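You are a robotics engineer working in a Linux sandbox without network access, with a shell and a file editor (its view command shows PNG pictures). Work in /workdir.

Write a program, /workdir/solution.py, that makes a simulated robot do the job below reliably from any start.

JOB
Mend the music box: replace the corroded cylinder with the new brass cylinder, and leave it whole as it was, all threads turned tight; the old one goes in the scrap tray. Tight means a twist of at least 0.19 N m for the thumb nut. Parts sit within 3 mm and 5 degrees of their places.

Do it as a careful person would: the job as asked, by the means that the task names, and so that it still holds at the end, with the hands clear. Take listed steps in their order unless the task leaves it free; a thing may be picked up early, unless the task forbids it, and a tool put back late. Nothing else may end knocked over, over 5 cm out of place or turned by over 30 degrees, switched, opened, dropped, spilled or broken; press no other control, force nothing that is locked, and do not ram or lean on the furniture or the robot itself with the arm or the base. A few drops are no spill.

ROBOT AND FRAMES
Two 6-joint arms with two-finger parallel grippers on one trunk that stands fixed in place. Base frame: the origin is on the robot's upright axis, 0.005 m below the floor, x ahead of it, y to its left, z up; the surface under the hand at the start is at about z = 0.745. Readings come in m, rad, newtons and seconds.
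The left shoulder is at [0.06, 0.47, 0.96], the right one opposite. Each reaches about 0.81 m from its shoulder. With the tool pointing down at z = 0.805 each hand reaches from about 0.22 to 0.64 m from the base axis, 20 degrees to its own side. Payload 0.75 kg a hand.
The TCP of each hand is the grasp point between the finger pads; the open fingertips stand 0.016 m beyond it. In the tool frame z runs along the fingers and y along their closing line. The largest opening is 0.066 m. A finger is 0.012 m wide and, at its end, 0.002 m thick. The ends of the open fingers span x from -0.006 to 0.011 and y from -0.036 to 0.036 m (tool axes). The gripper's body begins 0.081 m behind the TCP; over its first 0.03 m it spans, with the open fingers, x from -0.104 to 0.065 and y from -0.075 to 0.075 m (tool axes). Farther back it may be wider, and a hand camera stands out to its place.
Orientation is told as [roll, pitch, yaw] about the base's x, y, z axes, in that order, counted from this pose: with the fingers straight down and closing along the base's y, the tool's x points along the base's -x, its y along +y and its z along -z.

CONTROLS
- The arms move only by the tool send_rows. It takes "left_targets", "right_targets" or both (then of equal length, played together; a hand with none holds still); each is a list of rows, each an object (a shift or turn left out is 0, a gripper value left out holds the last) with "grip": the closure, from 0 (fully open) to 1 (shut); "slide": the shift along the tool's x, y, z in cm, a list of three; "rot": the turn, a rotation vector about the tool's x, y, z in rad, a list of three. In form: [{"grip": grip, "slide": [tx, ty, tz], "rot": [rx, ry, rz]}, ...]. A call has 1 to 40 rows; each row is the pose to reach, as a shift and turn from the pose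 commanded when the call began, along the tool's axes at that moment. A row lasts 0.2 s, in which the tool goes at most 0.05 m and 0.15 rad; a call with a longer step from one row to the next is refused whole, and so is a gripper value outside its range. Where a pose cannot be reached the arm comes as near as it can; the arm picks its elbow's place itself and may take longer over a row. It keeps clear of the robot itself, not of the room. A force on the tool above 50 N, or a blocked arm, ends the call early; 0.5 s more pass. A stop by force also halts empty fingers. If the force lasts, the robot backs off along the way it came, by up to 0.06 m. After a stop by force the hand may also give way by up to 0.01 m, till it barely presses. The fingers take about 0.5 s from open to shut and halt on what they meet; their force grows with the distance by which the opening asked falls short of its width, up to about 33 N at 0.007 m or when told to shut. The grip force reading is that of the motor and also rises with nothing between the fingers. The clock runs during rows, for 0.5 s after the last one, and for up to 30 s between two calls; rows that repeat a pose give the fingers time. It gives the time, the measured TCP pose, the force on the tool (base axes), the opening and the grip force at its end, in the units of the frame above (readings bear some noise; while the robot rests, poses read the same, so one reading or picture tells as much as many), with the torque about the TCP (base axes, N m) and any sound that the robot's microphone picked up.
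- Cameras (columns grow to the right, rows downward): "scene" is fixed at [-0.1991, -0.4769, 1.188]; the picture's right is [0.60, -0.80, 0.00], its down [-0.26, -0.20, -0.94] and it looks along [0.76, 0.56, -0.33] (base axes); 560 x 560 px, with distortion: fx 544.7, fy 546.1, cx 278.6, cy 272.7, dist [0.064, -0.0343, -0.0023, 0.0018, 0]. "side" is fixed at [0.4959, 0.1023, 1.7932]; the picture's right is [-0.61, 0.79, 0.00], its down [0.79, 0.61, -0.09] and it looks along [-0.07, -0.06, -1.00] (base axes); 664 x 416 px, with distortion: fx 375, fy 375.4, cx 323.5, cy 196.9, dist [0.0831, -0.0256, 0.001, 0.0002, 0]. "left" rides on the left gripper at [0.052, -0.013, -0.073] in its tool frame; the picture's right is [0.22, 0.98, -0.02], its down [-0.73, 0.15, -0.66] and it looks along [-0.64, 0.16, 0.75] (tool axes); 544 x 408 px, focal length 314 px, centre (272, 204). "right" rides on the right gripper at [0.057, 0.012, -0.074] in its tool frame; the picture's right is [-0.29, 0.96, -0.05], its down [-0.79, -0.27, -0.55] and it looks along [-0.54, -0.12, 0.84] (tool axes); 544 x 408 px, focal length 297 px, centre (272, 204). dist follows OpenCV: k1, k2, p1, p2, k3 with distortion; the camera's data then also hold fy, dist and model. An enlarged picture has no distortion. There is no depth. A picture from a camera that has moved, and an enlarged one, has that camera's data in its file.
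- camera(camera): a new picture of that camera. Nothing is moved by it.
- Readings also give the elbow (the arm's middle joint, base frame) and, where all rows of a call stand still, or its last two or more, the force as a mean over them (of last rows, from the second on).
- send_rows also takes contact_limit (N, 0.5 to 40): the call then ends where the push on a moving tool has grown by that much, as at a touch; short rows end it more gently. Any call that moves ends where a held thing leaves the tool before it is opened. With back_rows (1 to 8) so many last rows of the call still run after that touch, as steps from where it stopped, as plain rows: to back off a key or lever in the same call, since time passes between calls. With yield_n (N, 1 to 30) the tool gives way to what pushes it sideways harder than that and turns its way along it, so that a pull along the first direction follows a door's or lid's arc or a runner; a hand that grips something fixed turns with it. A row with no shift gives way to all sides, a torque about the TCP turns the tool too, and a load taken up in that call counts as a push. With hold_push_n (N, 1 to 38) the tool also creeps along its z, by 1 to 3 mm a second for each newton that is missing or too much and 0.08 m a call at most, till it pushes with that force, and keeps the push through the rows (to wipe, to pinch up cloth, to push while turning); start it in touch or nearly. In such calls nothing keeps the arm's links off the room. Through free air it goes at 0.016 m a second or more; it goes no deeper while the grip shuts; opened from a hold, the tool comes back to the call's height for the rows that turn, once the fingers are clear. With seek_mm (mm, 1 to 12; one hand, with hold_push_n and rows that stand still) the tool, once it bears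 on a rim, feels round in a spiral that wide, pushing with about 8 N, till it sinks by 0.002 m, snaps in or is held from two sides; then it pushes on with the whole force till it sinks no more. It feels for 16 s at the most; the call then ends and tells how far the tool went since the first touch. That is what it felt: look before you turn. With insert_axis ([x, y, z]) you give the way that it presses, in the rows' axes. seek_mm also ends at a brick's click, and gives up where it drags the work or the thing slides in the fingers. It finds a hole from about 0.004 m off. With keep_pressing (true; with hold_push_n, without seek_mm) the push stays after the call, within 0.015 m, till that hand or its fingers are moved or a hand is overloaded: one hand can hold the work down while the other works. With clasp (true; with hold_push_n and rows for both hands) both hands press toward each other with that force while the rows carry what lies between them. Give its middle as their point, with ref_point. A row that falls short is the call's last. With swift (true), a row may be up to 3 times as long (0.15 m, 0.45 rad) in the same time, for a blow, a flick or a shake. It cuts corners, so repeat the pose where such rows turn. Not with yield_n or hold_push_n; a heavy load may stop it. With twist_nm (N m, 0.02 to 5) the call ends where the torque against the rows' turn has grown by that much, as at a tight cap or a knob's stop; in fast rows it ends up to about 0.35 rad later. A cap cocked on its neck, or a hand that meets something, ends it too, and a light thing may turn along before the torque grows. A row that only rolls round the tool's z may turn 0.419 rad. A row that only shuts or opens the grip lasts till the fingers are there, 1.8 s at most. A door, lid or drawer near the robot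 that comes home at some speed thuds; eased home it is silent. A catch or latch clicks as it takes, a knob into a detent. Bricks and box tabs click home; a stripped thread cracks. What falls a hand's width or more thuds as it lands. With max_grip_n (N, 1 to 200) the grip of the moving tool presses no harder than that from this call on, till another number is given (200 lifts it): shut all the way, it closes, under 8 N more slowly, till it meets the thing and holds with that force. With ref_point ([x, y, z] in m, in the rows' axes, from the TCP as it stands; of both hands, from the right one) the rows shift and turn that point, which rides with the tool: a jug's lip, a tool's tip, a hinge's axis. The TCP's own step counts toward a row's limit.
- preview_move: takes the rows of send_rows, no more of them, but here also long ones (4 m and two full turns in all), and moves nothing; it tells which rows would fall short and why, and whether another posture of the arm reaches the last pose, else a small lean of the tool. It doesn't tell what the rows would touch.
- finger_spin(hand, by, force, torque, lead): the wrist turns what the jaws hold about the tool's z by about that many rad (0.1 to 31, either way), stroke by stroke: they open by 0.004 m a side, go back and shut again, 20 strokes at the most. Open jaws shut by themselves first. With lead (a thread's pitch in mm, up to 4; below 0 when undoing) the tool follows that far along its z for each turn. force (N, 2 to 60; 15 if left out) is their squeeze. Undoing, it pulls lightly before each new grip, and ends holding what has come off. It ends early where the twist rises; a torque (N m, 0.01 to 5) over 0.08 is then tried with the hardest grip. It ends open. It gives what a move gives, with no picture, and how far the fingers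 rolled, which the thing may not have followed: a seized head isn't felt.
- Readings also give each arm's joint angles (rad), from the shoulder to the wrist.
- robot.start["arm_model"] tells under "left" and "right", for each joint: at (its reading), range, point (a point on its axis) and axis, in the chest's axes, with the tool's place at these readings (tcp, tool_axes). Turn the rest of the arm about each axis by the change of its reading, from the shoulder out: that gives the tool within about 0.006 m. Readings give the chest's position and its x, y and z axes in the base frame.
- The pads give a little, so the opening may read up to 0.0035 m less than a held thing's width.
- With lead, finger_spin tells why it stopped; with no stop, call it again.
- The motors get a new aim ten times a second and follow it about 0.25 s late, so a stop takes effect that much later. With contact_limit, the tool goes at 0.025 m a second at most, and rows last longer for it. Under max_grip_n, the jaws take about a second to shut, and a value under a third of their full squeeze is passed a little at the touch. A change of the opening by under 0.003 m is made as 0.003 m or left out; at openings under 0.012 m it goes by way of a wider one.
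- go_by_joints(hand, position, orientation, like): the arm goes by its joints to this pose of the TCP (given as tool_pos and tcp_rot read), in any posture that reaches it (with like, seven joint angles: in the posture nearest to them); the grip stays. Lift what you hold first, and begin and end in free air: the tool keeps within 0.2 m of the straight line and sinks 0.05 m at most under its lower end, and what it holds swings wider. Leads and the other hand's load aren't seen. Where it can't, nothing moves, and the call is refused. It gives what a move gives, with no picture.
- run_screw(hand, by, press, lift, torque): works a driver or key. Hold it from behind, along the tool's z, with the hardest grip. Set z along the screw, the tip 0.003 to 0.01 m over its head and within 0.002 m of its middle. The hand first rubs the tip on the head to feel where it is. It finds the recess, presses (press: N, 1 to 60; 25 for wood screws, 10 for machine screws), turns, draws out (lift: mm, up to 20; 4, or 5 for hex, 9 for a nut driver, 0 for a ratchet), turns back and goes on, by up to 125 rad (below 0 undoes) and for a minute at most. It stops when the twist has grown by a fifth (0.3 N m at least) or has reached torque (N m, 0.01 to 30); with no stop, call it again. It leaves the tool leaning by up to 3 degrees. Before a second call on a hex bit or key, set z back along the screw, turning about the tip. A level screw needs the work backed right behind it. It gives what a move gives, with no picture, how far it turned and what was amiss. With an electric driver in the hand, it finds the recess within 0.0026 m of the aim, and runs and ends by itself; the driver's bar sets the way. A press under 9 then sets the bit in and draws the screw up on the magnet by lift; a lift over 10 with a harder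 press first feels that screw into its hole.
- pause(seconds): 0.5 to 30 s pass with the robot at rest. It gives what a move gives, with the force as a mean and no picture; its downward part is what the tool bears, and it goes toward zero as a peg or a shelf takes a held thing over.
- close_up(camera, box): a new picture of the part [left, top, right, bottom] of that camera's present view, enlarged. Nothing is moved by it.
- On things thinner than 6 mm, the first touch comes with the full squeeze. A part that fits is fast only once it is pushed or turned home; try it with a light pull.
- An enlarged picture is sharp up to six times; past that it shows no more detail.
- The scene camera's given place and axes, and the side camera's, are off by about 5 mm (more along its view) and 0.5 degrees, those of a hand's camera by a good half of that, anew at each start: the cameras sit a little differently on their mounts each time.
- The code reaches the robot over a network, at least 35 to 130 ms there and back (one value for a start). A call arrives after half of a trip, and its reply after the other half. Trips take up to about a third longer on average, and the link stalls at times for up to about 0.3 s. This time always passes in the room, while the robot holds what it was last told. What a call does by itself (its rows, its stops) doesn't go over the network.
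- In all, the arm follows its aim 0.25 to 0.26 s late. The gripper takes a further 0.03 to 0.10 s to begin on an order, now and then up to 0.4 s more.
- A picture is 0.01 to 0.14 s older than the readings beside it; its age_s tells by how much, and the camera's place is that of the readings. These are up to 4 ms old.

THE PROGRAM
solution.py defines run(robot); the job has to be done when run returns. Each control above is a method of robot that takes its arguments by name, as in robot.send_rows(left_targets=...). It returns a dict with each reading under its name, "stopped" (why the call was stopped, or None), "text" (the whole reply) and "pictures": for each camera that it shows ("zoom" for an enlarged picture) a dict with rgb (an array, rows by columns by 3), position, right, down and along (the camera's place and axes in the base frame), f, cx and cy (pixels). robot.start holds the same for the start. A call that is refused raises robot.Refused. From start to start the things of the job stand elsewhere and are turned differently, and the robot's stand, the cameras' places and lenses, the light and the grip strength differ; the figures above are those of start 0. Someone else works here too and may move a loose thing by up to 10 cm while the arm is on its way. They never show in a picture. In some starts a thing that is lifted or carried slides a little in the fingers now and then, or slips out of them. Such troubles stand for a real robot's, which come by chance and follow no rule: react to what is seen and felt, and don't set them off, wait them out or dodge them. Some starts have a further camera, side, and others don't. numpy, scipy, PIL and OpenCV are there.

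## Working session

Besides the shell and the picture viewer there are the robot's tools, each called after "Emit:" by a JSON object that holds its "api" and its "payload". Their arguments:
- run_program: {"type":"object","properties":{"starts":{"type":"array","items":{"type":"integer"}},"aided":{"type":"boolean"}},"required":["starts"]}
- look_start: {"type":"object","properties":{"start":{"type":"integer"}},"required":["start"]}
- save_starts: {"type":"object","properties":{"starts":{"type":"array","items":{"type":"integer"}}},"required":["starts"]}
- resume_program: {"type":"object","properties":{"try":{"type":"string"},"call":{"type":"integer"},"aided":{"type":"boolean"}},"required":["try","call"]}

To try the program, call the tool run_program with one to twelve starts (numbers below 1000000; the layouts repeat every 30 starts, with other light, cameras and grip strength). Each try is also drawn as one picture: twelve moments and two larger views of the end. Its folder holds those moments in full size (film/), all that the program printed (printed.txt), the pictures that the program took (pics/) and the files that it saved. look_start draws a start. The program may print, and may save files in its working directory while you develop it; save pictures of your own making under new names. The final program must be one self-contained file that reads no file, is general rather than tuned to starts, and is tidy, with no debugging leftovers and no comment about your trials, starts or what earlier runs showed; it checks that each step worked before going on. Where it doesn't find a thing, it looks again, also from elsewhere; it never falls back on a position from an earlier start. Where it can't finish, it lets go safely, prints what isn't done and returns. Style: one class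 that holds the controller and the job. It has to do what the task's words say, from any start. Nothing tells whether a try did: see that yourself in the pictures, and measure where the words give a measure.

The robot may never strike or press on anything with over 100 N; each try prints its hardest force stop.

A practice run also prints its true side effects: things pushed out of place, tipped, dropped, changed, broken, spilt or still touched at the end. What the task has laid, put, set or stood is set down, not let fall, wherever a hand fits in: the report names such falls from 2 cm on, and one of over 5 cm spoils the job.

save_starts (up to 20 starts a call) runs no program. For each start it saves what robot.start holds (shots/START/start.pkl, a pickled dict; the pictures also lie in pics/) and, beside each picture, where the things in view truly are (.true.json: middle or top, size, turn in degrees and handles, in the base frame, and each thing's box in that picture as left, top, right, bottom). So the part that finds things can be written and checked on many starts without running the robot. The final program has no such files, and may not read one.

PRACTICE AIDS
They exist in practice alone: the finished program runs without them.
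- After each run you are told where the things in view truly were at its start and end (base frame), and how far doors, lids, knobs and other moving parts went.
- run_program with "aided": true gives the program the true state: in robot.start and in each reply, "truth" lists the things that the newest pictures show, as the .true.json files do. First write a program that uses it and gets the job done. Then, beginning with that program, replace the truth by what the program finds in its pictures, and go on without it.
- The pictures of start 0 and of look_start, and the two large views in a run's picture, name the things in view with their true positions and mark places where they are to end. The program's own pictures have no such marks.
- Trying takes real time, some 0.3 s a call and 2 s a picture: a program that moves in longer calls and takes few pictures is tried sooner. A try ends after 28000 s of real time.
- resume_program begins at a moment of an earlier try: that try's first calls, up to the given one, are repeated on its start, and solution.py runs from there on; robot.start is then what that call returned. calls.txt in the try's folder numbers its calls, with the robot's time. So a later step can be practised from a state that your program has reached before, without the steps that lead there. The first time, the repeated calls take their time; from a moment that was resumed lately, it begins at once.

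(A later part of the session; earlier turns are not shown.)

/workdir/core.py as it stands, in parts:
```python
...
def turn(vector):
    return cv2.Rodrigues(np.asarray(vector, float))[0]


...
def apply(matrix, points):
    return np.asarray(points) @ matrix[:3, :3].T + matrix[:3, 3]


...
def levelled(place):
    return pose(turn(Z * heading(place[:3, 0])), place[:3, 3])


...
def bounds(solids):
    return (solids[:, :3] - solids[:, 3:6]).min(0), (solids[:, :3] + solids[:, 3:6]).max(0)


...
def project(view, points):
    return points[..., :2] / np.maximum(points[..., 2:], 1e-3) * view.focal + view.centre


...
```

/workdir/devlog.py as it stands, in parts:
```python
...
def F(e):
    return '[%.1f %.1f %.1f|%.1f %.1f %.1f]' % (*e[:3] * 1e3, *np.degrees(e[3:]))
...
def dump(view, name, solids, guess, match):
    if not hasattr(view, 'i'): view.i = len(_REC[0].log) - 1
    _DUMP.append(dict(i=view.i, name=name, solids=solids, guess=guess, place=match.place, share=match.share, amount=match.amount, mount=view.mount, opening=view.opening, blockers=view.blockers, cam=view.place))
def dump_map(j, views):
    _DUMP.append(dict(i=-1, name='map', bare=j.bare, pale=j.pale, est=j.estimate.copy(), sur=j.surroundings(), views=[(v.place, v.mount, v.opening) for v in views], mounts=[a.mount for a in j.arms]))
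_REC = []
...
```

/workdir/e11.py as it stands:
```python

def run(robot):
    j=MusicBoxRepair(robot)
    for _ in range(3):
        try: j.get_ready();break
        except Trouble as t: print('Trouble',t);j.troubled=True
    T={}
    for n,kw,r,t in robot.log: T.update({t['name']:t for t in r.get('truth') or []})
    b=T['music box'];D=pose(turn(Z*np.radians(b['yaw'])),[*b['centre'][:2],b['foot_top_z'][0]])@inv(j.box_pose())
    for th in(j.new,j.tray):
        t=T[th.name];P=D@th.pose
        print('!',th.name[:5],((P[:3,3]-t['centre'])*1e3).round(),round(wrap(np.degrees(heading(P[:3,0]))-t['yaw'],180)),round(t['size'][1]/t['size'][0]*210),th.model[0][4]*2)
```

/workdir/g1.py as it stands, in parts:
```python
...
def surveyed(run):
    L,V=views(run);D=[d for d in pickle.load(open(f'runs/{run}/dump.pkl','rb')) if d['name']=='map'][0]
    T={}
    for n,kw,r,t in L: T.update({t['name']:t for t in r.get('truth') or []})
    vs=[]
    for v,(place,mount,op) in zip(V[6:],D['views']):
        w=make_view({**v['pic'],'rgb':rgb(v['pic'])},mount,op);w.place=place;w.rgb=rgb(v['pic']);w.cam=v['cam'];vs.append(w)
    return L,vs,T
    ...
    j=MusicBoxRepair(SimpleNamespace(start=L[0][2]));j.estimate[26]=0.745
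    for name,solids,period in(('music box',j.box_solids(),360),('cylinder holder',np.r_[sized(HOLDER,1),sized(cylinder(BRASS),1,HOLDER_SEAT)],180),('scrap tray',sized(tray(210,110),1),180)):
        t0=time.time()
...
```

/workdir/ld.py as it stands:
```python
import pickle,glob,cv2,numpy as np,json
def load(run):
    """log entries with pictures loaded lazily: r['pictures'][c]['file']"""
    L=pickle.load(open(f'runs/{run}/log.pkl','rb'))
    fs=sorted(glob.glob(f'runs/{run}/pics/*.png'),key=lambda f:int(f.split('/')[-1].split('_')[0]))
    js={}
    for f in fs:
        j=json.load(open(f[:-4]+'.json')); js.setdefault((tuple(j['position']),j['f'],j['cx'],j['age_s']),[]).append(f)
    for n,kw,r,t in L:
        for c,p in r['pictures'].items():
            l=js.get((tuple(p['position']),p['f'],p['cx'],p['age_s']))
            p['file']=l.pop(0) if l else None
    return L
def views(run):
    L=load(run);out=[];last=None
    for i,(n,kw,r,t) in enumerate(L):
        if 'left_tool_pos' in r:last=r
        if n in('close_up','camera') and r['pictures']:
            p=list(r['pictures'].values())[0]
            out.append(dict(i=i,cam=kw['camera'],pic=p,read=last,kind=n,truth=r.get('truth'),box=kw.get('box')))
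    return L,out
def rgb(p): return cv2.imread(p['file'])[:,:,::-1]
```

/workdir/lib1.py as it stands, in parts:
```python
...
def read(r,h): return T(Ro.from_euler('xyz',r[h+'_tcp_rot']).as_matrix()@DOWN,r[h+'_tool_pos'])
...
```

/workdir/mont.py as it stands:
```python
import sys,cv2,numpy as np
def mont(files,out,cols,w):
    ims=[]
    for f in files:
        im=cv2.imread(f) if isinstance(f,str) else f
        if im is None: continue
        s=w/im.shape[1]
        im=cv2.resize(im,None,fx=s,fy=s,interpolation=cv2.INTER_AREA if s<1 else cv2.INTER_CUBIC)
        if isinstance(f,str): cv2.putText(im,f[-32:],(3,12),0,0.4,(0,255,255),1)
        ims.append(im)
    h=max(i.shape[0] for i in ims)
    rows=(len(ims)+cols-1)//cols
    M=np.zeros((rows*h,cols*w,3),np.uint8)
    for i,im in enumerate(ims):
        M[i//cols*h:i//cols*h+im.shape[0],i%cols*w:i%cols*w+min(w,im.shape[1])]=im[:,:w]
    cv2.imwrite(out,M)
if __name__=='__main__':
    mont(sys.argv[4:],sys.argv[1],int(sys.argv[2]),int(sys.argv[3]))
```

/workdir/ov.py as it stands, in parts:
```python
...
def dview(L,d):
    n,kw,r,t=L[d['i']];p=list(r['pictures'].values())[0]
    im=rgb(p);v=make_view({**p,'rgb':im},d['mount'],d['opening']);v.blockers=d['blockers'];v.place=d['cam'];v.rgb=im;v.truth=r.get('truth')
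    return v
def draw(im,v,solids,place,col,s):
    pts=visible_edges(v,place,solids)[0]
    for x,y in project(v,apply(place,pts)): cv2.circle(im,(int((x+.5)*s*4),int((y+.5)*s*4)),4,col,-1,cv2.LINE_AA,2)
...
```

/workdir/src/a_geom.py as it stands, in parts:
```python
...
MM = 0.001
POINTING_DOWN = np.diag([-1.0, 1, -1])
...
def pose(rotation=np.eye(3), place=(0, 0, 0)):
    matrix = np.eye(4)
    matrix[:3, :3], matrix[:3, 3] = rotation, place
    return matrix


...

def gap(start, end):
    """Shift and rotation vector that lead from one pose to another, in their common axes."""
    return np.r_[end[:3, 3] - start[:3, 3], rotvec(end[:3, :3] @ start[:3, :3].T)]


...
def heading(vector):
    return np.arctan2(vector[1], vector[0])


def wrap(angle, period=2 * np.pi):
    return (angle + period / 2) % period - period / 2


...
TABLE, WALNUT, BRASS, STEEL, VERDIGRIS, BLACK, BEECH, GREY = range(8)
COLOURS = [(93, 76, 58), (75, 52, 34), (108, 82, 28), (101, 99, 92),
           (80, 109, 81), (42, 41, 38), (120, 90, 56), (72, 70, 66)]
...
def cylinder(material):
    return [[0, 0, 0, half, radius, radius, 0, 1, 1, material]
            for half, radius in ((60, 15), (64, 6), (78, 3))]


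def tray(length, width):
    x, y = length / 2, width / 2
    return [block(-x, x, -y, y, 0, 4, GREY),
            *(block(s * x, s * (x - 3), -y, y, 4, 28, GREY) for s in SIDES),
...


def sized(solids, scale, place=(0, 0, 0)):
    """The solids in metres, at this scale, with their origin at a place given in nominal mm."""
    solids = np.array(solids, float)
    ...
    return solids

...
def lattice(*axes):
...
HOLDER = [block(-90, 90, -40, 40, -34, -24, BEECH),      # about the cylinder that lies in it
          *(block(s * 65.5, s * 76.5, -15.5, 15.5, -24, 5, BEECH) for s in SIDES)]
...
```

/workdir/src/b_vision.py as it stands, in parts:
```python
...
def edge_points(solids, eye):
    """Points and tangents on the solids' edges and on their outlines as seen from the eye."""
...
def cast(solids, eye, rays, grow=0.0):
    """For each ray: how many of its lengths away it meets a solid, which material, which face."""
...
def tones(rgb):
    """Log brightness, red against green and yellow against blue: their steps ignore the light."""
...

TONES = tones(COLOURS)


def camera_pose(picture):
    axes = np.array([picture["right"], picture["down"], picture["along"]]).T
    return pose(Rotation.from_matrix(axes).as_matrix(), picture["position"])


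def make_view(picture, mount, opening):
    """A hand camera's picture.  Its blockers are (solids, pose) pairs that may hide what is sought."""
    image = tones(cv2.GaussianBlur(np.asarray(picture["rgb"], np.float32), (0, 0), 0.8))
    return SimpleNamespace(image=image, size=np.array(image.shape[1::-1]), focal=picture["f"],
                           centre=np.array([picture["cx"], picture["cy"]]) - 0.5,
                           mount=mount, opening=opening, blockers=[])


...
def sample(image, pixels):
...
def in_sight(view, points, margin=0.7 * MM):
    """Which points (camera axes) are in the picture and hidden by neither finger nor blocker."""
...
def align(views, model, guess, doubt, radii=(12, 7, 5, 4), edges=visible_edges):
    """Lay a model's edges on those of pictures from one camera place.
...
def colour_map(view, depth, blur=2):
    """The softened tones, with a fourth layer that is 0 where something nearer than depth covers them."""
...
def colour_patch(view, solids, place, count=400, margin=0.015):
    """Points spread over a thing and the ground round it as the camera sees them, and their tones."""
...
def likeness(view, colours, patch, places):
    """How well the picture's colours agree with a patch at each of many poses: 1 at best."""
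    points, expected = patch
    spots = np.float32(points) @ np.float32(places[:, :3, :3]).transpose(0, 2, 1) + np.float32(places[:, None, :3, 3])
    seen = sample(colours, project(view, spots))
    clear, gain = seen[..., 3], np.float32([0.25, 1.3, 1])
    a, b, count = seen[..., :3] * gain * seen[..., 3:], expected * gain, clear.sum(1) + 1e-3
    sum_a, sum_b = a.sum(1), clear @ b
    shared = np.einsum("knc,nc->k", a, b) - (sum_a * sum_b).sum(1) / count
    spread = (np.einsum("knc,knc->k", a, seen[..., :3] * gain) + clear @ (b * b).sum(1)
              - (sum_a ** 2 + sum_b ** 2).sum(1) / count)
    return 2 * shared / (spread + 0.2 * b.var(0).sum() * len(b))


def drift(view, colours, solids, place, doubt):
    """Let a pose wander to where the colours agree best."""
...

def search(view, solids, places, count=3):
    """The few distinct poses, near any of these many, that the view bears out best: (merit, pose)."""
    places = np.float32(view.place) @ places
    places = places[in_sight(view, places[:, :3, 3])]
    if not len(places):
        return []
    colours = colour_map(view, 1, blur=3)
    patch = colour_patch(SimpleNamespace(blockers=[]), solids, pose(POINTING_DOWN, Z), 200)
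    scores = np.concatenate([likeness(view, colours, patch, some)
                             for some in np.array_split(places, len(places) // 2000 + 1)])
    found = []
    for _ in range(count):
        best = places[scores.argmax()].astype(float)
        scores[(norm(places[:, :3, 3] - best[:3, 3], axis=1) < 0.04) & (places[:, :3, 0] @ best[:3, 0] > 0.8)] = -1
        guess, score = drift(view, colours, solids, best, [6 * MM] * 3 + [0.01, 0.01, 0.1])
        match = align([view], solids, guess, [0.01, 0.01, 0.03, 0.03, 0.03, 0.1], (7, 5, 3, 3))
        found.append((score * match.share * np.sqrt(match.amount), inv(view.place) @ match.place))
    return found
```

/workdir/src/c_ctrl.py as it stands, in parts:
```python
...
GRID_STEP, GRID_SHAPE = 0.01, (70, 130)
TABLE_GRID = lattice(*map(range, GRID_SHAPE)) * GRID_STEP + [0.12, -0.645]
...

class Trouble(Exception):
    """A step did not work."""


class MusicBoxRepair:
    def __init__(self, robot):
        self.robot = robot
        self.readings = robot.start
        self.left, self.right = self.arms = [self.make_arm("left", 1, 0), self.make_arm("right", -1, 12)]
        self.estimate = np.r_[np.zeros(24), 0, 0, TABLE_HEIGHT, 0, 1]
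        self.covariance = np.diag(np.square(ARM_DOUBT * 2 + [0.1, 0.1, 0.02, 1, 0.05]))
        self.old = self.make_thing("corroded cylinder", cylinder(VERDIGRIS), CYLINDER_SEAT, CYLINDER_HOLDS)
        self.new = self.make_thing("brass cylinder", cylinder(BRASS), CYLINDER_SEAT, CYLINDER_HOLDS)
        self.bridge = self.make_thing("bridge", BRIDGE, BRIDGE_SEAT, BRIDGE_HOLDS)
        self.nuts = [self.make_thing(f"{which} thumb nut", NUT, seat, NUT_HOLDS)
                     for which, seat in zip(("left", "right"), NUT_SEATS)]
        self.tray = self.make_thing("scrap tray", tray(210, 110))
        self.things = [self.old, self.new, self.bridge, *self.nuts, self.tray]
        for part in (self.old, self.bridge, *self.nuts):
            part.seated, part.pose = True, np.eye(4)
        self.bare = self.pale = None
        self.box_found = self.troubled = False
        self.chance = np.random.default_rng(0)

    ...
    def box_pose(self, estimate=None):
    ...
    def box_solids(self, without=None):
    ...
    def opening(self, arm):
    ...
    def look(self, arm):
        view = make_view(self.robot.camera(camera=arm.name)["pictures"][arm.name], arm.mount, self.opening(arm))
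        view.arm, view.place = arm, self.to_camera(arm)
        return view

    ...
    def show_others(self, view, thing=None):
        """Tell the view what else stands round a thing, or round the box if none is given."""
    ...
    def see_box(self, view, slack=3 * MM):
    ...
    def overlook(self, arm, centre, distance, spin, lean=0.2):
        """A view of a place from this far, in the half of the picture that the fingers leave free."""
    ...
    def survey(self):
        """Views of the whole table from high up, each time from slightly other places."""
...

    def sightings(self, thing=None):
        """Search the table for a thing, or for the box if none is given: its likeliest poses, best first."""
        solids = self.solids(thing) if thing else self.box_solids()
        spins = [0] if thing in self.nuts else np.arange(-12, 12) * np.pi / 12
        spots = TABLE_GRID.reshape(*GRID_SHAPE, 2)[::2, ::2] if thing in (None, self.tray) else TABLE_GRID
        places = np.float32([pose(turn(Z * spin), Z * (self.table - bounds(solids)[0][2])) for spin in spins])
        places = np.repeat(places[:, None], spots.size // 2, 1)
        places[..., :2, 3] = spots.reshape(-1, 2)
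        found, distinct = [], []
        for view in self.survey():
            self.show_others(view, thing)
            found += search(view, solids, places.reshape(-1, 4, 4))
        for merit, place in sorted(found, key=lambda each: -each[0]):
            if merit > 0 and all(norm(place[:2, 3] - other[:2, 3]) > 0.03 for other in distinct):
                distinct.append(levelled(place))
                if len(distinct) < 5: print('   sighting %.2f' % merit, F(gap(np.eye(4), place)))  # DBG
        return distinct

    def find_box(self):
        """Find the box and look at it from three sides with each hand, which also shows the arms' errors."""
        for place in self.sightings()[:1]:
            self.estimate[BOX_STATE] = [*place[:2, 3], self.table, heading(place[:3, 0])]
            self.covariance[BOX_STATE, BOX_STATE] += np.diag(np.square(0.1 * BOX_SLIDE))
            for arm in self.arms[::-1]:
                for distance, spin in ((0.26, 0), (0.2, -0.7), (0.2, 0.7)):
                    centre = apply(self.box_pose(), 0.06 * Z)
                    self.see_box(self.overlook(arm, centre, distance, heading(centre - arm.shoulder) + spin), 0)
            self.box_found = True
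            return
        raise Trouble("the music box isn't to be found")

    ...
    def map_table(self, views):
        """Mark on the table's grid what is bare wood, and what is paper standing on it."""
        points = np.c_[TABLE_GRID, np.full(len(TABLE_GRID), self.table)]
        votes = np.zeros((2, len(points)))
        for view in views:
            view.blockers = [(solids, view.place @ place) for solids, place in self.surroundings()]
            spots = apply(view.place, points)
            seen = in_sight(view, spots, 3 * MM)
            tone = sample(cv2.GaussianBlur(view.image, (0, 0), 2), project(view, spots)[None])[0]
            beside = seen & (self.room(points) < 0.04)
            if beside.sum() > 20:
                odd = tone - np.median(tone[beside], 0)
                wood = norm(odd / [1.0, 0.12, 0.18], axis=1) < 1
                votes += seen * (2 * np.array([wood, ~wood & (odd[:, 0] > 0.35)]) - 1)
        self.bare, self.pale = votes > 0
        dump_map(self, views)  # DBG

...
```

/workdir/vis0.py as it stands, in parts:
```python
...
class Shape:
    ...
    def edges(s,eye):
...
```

```bash
cd /workdir && python3 - <<'E'
from ld import *
from mont import mont
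import cv2
ims=[]
for run in ['012_start%d'%s for s in range(30,40)]+['014_start42','011_start0','011_start1','011_start4','011_start12']:
    L,V=views(run);best=None
    for v in V[6:12 if '011' not in run else 10]:
        for t in v['truth'] or []:
            b=(t.get('boxes') or {}).get(v['cam']) or t.get('box')
            if t['name']=='brass cylinder' and b and v['cam']=='right':
                d=abs((b[0]+b[2])/2-272)+abs((b[1]+b[3])/2-110)
                if best is None or d<best[0]:best=(d,v,b)
    if best is None: print(V[9]['truth']);break
    d,v,b=best;im=cv2.imread(v['pic']['file']);c=cv2.getRectSubPix(im,(200,130),((b[0]+b[2])/2,(b[1]+b[3])/2));ims.append(c)
mont(ims,'v/a.png',5,330)
E
```

```text
[{'name': 'music box', 'centre': [0.441, -0.006, 0.789], 'size': [0.234, 0.137, 0.088], 'yaw': -76.0, 'tilt': 0, 'foot_top_z': [0.745, 0.833]}, {'name': 'brass cylinder', 'centre': [0.449, -0.261, 0.778], 'size': [0.152, 0.029, 0.029], 'yaw': -99.0, 'tilt': 0, 'foot_top_z': [0.763, 0.793]}, {'name': 'bearing bridge', 'centre': [0.458, -0.002, 0.824], 'size': [0.16, 0.058, 0.02], 'yaw': -76.0, 'tilt': 0, 'foot_top_z': [0.814, 0.834]}, {'name': 'thumb nut', 'centre': [0.45, 0.068, 0.828], 'size': [0.025, 0.025, 0.02], 'yaw': 178.0, 'tilt': 0, 'foot_top_z': [0.819, 0.838]}, {'name': 'thumb nut', 'centre': [0.483, -0.067, 0.828], 'size': [0.025, 0.025, 0.02], 'yaw': -76.0, 'tilt': 0, 'foot_top_z': [0.818, 0.838]}, {'name': 'corroded cylinder', 'centre': [0.441, -0.006, 0.81], 'size': [0.152, 0.029, 0.029], 'yaw': -76.0, 'tilt': 0, 'foot_top_z': [0.796, 0.825]}, {'name': 'scrap', 'top': [0.529, 0.292, 0.749], 'size': [0.203, 0.104], 'yaw': -132.0}, {'name': 'cylinder holder', 'centre': [0.449, -0.261, 0.764], 'size': [0.176, 0.078, 0.038], 'yaw': -99.0, 'tilt':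 0, 'foot_top_z': [0.745, 0.783]}, {'name': 'scrap tray', 'centre': [0.529, 0.292, 0.759], 'size': [0.208, 0.11, 0.029], 'yaw': -132.0, 'tilt': 0, 'foot_top_z': [0.745, 0.774]}]Traceback (most recent call last):
  File "<stdin>", line 15, in <module>
  File "/workdir/mont.py", line 11, in mont
    h=max(i.shape[0] for i in ims)
ValueError: max() iterable argument is empty
```

View /workdir/v/a.png

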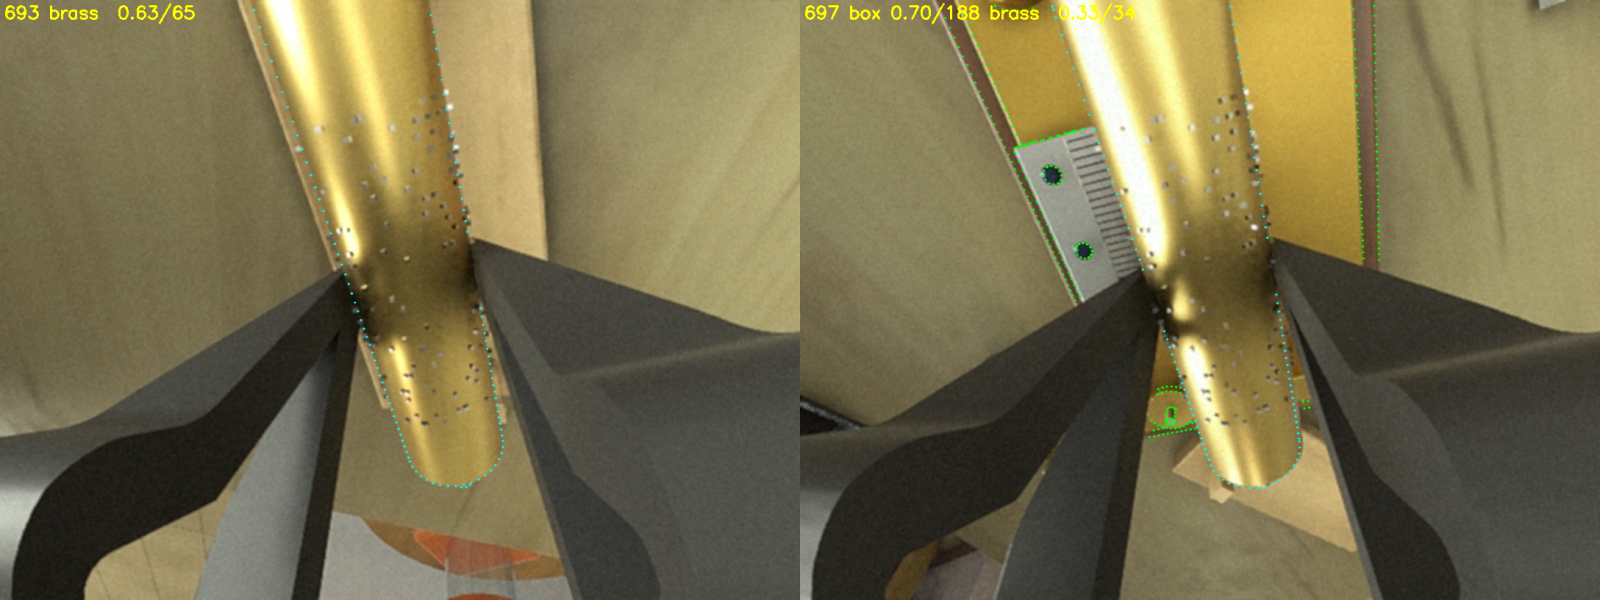

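```bash
cd /workdir && export OMP_NUM_THREADS=1 OPENBLAS_NUM_THREADS=1; python3 - <<'E'
from g1 import *
from mont import mont
ims=[]
for s in range(30,40):
    L,vs,T=surveyed('012_start%d'%s);c=np.array(T['brass cylinder']['centre'])
    v=min(vs[3:],key=lambda v:norm(project(v,apply(v.place,c))-[272,110]))
    ims.append(cv2.getRectSubPix(v.rgb[:,:,::-1].copy(),(200,130),tuple(map(float,project(v,apply(v.place,c))))))
mont(ims,'v/a.png',5,330)
E
```

```text
(no output)
```

View /workdir/v/a.png

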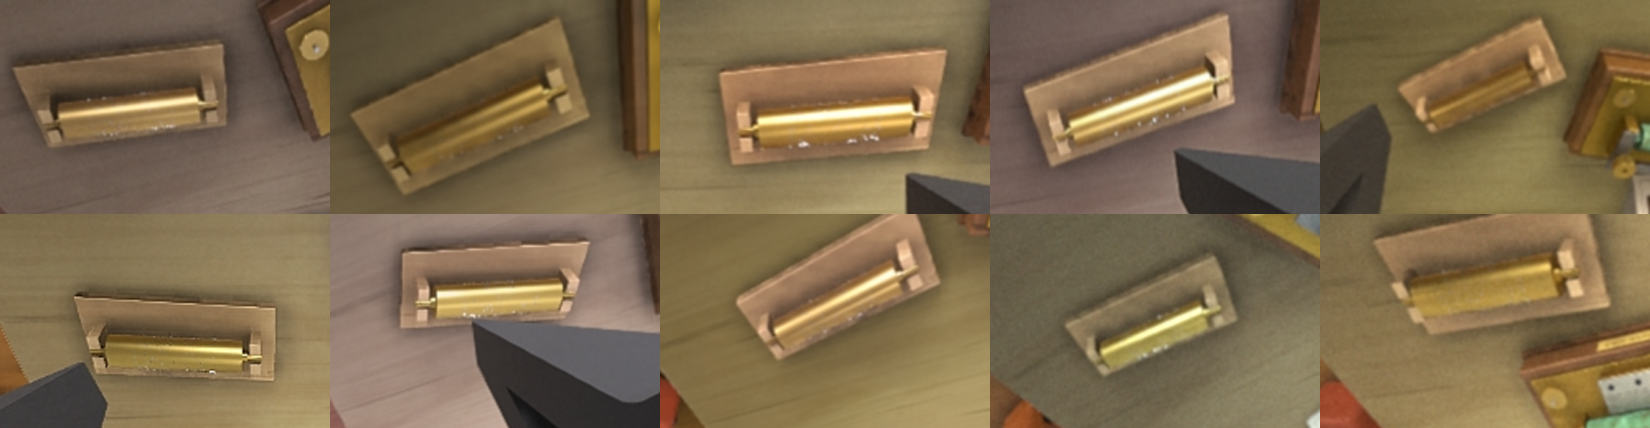

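```bash
cd /workdir && cat > ed.py <<'E'
def sub(s,a,b,new):
    i=s.index(a);k=s.index(b,i) if b else len(s)
    return s[:i]+new+s[k:]
def rep(s,a,b):
    assert s.count(a)==1,(s.count(a),a)
    return s.replace(a,b)
E
python3 - <<'E'
from ed import *
v=open('src/b_vision.py').read()
v=sub(v,'TONES = tones','def camera_pose','')
v=rep(v,'def make_view(picture, mount, opening):','def make_view(picture, mount, opening, palette):')
v=rep(v,'opening=opening, blockers=[])','opening=opening, palette=palette, blockers=[])')
v=v.replace('TONES[','view.palette[')
v=sub(v,'def search',None,'''def table_tone(view, solids, place):
    """The table's tone round a known thing, with the camera's colour cast taken out."""
    points, expected = colour_patch(view, solids, place, 3000, 0.04)
    spots = apply(place, points)
    odd, seen = sample(view.image, project(view, spots)[None])[0] - expected, in_sight(view, spots)
    table = (expected == view.palette[TABLE]).all(1)
    return view.palette[TABLE] + np.median(odd[seen & table], 0) - np.median(odd[seen & ~table], 0)


def grain(view):
    """Which way the picture's edges run: vectors at twice the angle of their normals, 1 long at most."""
    down, right = np.gradient(view.image, axis=(0, 1))
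    xx, xy, yy = (cv2.GaussianBlur((a * b).sum(2), (0, 0), 2.5)
                  for a, b in ((right, right), (right, down), (down, down)))
    return np.dstack([xx - yy, 2 * xy]) / (xx + yy + 0.001)[..., None]


def kinship(view, field, outline, places):
    """How well the picture's edges run with an outline at each of many poses: 1 at best."""
    pixels, ahead = (project(view, apply_all(places, points)) for points in outline)
    (dx, dy), (a, b) = np.moveaxis(ahead - pixels, 2, 0), np.moveaxis(sample(field, pixels), 2, 0)
    return ((a * (dy * dy - dx * dx) - 2 * b * dx * dy) / (dx * dx + dy * dy + 1e-9)).mean(1)


def search(view, solids, places, count=8):
    """The few distinct poses, near any of these many, that the view bears out best: (merit, pose)."""
    places = np.float32(view.place) @ places
    places = places[in_sight(view, places[:, :3, 3])]
    if not len(places):
        return []
    points, tangents = edge_points(solids, Z)
    on_top = np.flatnonzero((tangents[:, 2] ** 2 < 0.5) & (cast(solids, Z, points - Z, -0.3 * MM)[0] > 0.999))
    on_top = on_top[::len(on_top) // 100 + 1]
    outline = points[on_top], (points + MM * tangents)[on_top]
    patch = colour_patch(SimpleNamespace(palette=view.palette, blockers=[]), solids, pose(POINTING_DOWN, Z), 150)
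    colours = colour_map(view, 1, blur=3)
    field = grain(view) * colours[..., 3:]
    scores = np.concatenate([likeness(view, colours, patch, some) + 1.5 * kinship(view, field, outline, some)
                             for some in np.array_split(places, len(places) // 2000 + 1)])
    found = []
    for _ in range(count):
        best = places[scores.argmax()].astype(float)
        scores[(norm(places[:, :3, 3] - best[:3, 3], axis=1) < 0.025) & (places[:, :3, 0] @ best[:3, 0] > 0.9)] = -1
        for guess in (best, drift(view, colours, solids, best, [6 * MM] * 3 + [0.01, 0.01, 0.1])[0]):
            match = align([view], solids, guess, [0.02, 0.02, 0.03, 0.03, 0.03, 0.3], (9, 6, 4, 3))
            colour = likeness(view, colours, colour_patch(view, solids, match.place), match.place[None])[0]
            found.append(((0.3 + colour) * match.share ** 2 * np.sqrt(match.amount), inv(view.place) @ match.place))
            DBG.append((colour, match.share, match.amount, _))  # DBG
    return found
DBG = []  # DBG
''')
v=sub(v,'    spots = np.float32(points) @','    clear, gain','    seen = sample(colours, project(view, apply_all(places, points)))\n')
open('src/b_vision.py','w').write(v)
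g=open('src/a_geom.py').read()
g=rep(g,'def gap(','''def apply_all(matrices, points):
    return np.float32(np.c_[points, np.ones(len(points))]) @ np.float32(matrices[:, :3]).transpose(0, 2, 1)


def gap(''')
open('src/a_geom.py','w').write(g)
s=open('src/c_ctrl.py').read()
s=rep(s,'''        view = make_view(self.robot.camera(camera=arm.name)["pictures"][arm.name], arm.mount, self.opening(arm))
''','''        picture = self.robot.camera(camera=arm.name)["pictures"][arm.name]
        view = make_view(picture, arm.mount, self.opening(arm), self.palette)
''')
s=rep(s,'        self.bare = self.pale = None\n','        self.palette = tones(COLOURS)\n        self.bare = self.pale = None\n')
s=rep(s,'''                    self.see_box(self.overlook(arm, centre, distance, heading(centre - arm.shoulder) + spin), 0)
''','''                    view = self.overlook(arm, centre, distance, heading(centre - arm.shoulder) + spin)
                    self.see_box(view, slack=0)
                    seen = table_tone(view, self.box_solids(), view.place @ self.box_pose())
                    self.palette[TABLE] += (seen - self.palette[TABLE]) / 2
                    print('   tone', seen)  # DBG
''')
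open('src/c_ctrl.py','w').write(s)
o=open('ov.py').read();o=rep(o,"d['opening'])","d['opening'],d.get('palette',tones(COLOURS)))");open('ov.py','w').write(o)
o=open('devlog.py').read();o=rep(o,"cam=view.place))","cam=view.place, palette=view.palette.copy()))");open('devlog.py','w').write(o)
o=open('g1.py').read();o=rep(o,"mount,op);w","mount,op,pal);w");o=rep(o,"    vs=[]\n","    vs=[];pal=tones(COLOURS)\n")
o=sub(o,"    for name,solids",None,'''    cyl=sized(cylinder(BRASS),T['music box']['size'][0]/.24)
    for name,solids,period,z in(('music box',j.box_solids(),360,0),('brass cylinder',cyl,.025,)[:2]+(180,.025),('cylinder holder',np.r_[sized(HOLDER,T['music box']['size'][0]/.24),cyl],180,.034),('scrap tray',sized(tray(210,110),1),180,0)):
        t0=time.time();st=.02 if name[0] in'ms' else .01
        G=lattice(np.arange(.12,.8,st),np.arange(-.64,.64,st),np.radians(np.arange(0,period,15 if period>180 else 10)))
        places=np.tile(np.eye(4,dtype='f4'),(len(G),1,1));places[:,:3,:3]=Rotation.from_rotvec(G[:,2:]*Z).as_matrix();places[:,:2,3]=G[:,:2];places[:,2,3]=z+(.745 if name[0]=='m' else T['music box']['foot_top_z'][0])
        C=[]
        for i,v in enumerate(vs):
            DBG.clear()
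            for (m,P),d in zip(search(v,solids,places),DBG):
                C.append((m,*d,i,norm(P[:2,3]-T[name]['centre'][:2])*1e3,wrap(np.degrees(heading(P[:3,0]))-T[name]['yaw'],period),P))
        C.sort(key=lambda c:-c[0])
        if name[0]=='m':
            for i,v in enumerate(vs):
                c=([c for c in C if c[5]//3==i//3 and c[6]<70 and abs(c[7])<15] or C)[0];v.box=c[-1]
            v=vs[C[0][5]];tt=table_tone(v,solids,v.place@v.box);print(s,'tone',tt-v.palette[TABLE]);v.palette[TABLE]=tt
            for v in vs: v.blockers=[(solids,v.place@v.box)]
        ok=lambda c:c[6]<70 and abs(c[7])<15
        f=lambda c:'%.1f c%.2f q%.2f n%3d r%d v%d %3d/%4d'%c[:-1]
        print(s,name[:5],'%.0fs'%(time.time()-t0),'OK ' if ok(C[0]) else 'BAD',' ; '.join(f(c) for c in [c for c in C if ok(c)][:1]),'||',f([c for c in C if not ok(c)][0]))
''');open('g1.py','w').write(o)
E
./mk.sh; export OMP_NUM_THREADS=1 OPENBLAS_NUM_THREADS=1; (python3 g1.py 30 31 32 33 34 > v/1.txt & python3 g1.py 35 36 37 38 39 > v/2.txt; wait); cat v/1.txt v/2.txt | sort -k2,2 -s
```

```text
30 brass 17s OK  0.8 c0.31 q0.47 n 35 r0 v4  28/   0 || 0.5 c0.22 q0.45 n 23 r4 v2 356/   2
31 brass 17s OK  1.3 c0.41 q0.53 n 45 r0 v4  52/   4 || 0.9 c0.37 q0.47 n 38 r1 v4  73/   4
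32 brass 20s OK  2.1 c0.56 q0.61 n 42 r0 v5  13/  -2 || 0.8 c0.47 q0.47 n 23 r3 v5 176/  82
33 brass 22s OK  1.6 c0.52 q0.57 n 35 r1 v4  18/   2 || 0.5 c0.39 q0.43 n 13 r4 v2 525/ -43
34 brass 21s OK  1.2 c0.45 q0.54 n 31 r0 v3  12/   0 || 0.9 c0.41 q0.49 n 26 r1 v4 209/  65
35 brass 18s OK  2.2 c0.57 q0.61 n 47 r1 v4  39/   1 || 0.6 c0.27 q0.47 n 20 r0 v5 407/   6
36 brass 17s OK  1.4 c0.49 q0.54 n 37 r1 v4  18/   1 || 0.4 c0.23 q0.42 n 17 r7 v2 338/  13
37 brass 20s OK  0.6 c0.21 q0.46 n 33 r3 v4  13/   0 || 0.5 c0.25 q0.44 n 18 r1 v2 431/  -9
38 brass 22s OK  0.9 c0.33 q0.51 n 33 r3 v2  14/   1 || 0.5 c0.27 q0.48 n 17 r0 v5 333/  29
39 brass 22s OK  2.2 c0.60 q0.61 n 45 r0 v5  20/  -1 || 0.6 c0.44 q0.44 n 19 r3 v3 416/   5
30 cylin 20s OK  1.6 c0.52 q0.46 n 86 r0 v4  29/   0 || 0.4 c0.39 q0.32 n 37 r4 v2 383/  10
31 cylin 21s OK  2.1 c0.57 q0.51 n 83 r1 v5  56/   3 || 1.1 c0.52 q0.41 n 61 r1 v5  74/   4
32 cylin 26s OK  3.8 c0.65 q0.67 n 77 r0 v4  15/   0 || 0.6 c0.37 q0.39 n 40 r2 v2 437/  -4
33 cylin 26s OK  3.4 c0.71 q0.61 n 82 r4 v4  17/   1 || 0.5 c0.37 q0.35 n 34 r5 v2 373/ -23
34 cylin 24s OK  2.3 c0.59 q0.54 n 82 r0 v4  13/   0 || 0.6 c0.38 q0.40 n 29 r4 v2 986/  65
35 cylin 20s OK  2.6 c0.65 q0.53 n 98 r3 v4  37/   2 || 0.4 c0.25 q0.37 n 34 r2 v5 419/   2
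36 cylin 19s OK  3.3 c0.64 q0.62 n 85 r0 v4  17/   0 || 0.6 c0.42 q0.39 n 34 r1 v2 382/  13
37 cylin 27s OK  1.7 c0.26 q0.54 n109 r0 v4  14/   0 || 0.8 c0.37 q0.44 n 36 r3 v2 486/  -7
38 cylin 26s OK  1.8 c0.40 q0.53 n 83 r0 v2   7/   1 || 0.3 c0.55 q0.28 n 25 r1 v1 604/  -8
39 cylin 24s OK  2.7 c0.65 q0.53 n104 r2 v5  21/   0 || 0.4 c0.43 q0.31 n 35 r5 v3 423/   5
30 music 26s OK  7.7 c0.74 q0.61 n400 r3 v2  32/   2 || 1.9 c0.54 q0.38 n238 r6 v2  32/-178
31 music 25s OK  7.8 c0.73 q0.63 n366 r2 v2   6/   1 || 1.7 c0.52 q0.37 n232 r1 v5  20/-176
32 music 24s OK  8.8 c0.76 q0.63 n424 r0 v5  13/   0 || 1.7 c0.51 q0.37 n238 r2 v5  13/ 179
33 music 31s OK  7.6 c0.74 q0.61 n399 r7 v5  28/   1 || 1.8 c0.51 q0.38 n238 r2 v5  27/-178
34 music 32s OK  3.9 c0.71 q0.48 n278 r0 v4   8/   0 || 1.7 c0.53 q0.38 n190 r4 v4   9/ 179
35 music 25s OK  8.1 c0.74 q0.62 n401 r0 v5  29/   2 || 2.2 c0.54 q0.41 n247 r4 v5  29/-177
36 music 26s OK  7.1 c0.73 q0.60 n359 r5 v1  36/   0 || 1.6 c0.49 q0.38 n190 r2 v2  32/-178
37 music 25s OK  7.2 c0.72 q0.60 n387 r1 v5  14/   2 || 1.8 c0.46 q0.40 n214 r5 v2  29/-176
38 music 30s OK  7.5 c0.78 q0.59 n412 r1 v2   6/   1 || 1.6 c0.41 q0.37 n254 r2 v2   6/-178
39 music 32s OK  6.5 c0.72 q0.58 n349 r3 v4  31/  -1 || 1.6 c0.53 q0.37 n194 r1 v5  37/ 179
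30 scrap 14s OK  3.9 c0.75 q0.58 n125 r2 v0  24/   2 || 0.9 c0.66 q0.33 n 72 r3 v1  91/   2
31 scrap 13s OK  2.6 c0.58 q0.52 n113 r1 v2  26/   1 || 1.4 c0.48 q0.45 n 73 r2 v5  76/ -85
32 scrap 17s OK  3.9 c0.70 q0.58 n132 r0 v2  25/   0 || 0.9 c0.31 q0.41 n 71 r6 v2  84/   0
33 scrap 17s OK  3.0 c0.69 q0.54 n112 r1 v1   7/   0 || 0.7 c0.40 q0.36 n 56 r3 v3 875/  72
34 scrap 14s OK  3.5 c0.73 q0.55 n123 r0 v2  33/   0 || 0.7 c0.42 q0.33 n 89 r4 v2  90/   0
35 scrap 14s BAD 2.1 c0.71 q0.49 n 76 r1 v1  26/   0 || 2.9 c0.57 q0.56 n112 r1 v0 642/   0
36 scrap 12s OK  3.0 c0.69 q0.51 n137 r0 v1  10/   0 || 0.7 c0.50 q0.33 n 64 r4 v2  65/ -87
37 scrap 18s OK  3.4 c0.74 q0.55 n116 r1 v0  18/   1 || 1.8 c0.49 q0.57 n 49 r4 v5  52/ -88
38 scrap 17s OK  3.1 c0.69 q0.53 n122 r2 v0  11/   1 || 1.0 c0.36 q0.43 n 63 r6 v5 832/  11
39 scrap 15s OK  3.0 c0.74 q0.53 n104 r2 v0  31/   4 || 1.5 c0.53 q0.47 n 70 r1 v0 344/  86
30 tone [ 0.116 -0.019 -0.027]
31 tone [ 0.266 -0.056 -0.007]
32 tone [ 0.103 -0.089  0.113]
33 tone [-0.117  0.012  0.006]
34 tone [ 0.134 -0.063  0.061]
35 tone [ 0.313 -0.006  0.154]
36 tone [ 0.364 -0.003  0.016]
37 tone [-0.059 -0.066  0.172]
38 tone [-0.08  -0.021  0.089]
39 tone [ 0.13  -0.041  0.119]
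```

```bash
cd /workdir && export OMP_NUM_THREADS=1 OPENBLAS_NUM_THREADS=1; python3 - <<'E'
from g1 import *
from mont import mont
from ov import draw
ims=[]
for s,i in((35,0),(39,0),(38,5)):
    L,vs,T=surveyed('012_start%d'%s);v=vs[i];solids=sized(tray(210,110),1)
    v.palette[TABLE]+={35:[ 0.313,-0.006,0.154],39:[.13,-.041,.119],38:[-.08,-.02,.089]}[s]
    G=lattice(np.arange(.12,.8,.02),np.arange(-.64,.64,.02),np.radians(np.arange(0,180,10)))
    places=np.float32([pose(turn(Z*a),[x,y,T['music box']['foot_top_z'][0]]) for x,y,a in G])
    im=v.rgb[:,:,::-1].copy()
    for m,P in sorted(search(v,solids,places),key=lambda c:-c[0])[:4]:
        print(s,round(m,1),P[:3,3],end='; ');draw(im,v,solids,v.place@P,(0,0,255),1)
    ims.append(im)
mont(ims,'v/a.png',3,500)
E
```

```text
35 2.9 [0.121 0.58  0.728]; 35 2.7 [0.12  0.609 0.728]; 35 0.2 [0.255 0.171 0.733]; 35 0.2 [0.251 0.174 0.744]; 39 3.0 [0.419 0.262 0.715]; 39 2.9 [0.419 0.262 0.716]; 39 2.8 [0.417 0.261 0.719]; 39 2.5 [0.407 0.258 0.75 ]; 38 0.3 [ 0.426 -0.083  0.725]; 38 0.2 [0.465 0.022 0.73 ]; 38 0.2 [ 0.496 -0.004  0.718]; 38 0.2 [ 0.38  -0.064  0.741]; 
```

View /workdir/v/a.png

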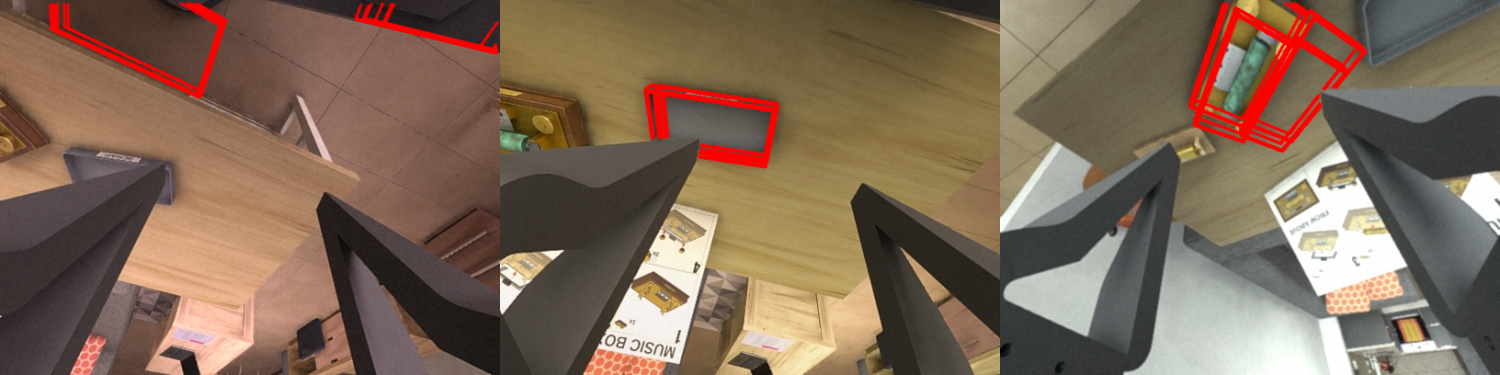

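```bash
cd /workdir
python3 - <<'E'
from ed import *
s=open('src/c_ctrl.py').read()
s=sub(s,'    def sightings','    def find_box','''    def sightings(self, thing=None):
        """Search the table for a thing, or for the box if none is given: its likeliest poses, best first."""
        views, possible = self.survey(), TABLE_GRID[:, 0] > 0.2
        models = [self.solids(thing) if thing else self.box_solids()]
        if thing is self.new:
            models.append(np.r_[models[0], sized(HOLDER, self.scale)])
        if thing in (None, self.tray):
            possible &= (lattice(*map(range, GRID_SHAPE)) % 2 == 0).all(1)
        if thing:
            self.map_table(views)
            possible &= (density(self.bare, 0.08) > 0.2) & (density(self.pale, 0.04) < 0.2)
        found, distinct = [], []
        for solids in models:
            spins = [0] if thing in self.nuts else np.arange(-18, 18 if thing in (None, self.bridge) else 0) * np.pi / 18
            places = np.float32([pose(turn(Z * spin), Z * (self.table - bounds(solids)[0][2])) for spin in spins])
            places = np.repeat(places[:, None], possible.sum(), 1)
            places[..., :2, 3] = TABLE_GRID[possible]
            for view in views:
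                self.show_others(view, thing)
                found += search(view, solids, places.reshape(-1, 4, 4))
        for merit, place in sorted(found, key=lambda each: -each[0]):
            if merit > 0.25 and all(norm(place[:2, 3] - other[:2, 3]) > 0.03 for other in distinct):
                distinct.append(levelled(place))
                if len(distinct) < 5: print('   sighting %.2f' % merit, F(gap(np.eye(4), place)))  # DBG
        return distinct

''')
s=rep(s,'class Trouble','''def density(cells, blur):
    """The share of marked cells round each cell of the table's grid."""
    return cv2.GaussianBlur(np.float32(cells).reshape(GRID_SHAPE), (0, 0), blur / GRID_STEP).ravel()


class Trouble''')
s=rep(s,"        self.bare, self.pale = votes > 0\n","        self.bare, self.pale = votes[0] > 0, density(votes[1] > 0, 0.04) > 0.45\n")
open('src/c_ctrl.py','w').write(s)
v=open('src/b_vision.py').read();v=rep(v,'count=8','count=6');open('src/b_vision.py','w').write(v)
o=open('devlog.py').read()
o=rep(o,"views=[(v.place, v.mount, v.opening) for v in views],","views=[(v.place, v.mount, v.opening) for v in views], at=len(_REC[0].log), palette=j.palette.copy(),");open('devlog.py','w').write(o)
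o=open('e11.py').read();o=rep(o,"    T={}\n","    j.map_table(j.survey());T={}\n");open('e11.py','w').write(o)
E
./mk.sh e11.py devlog.py
```

```text
(no output)
```

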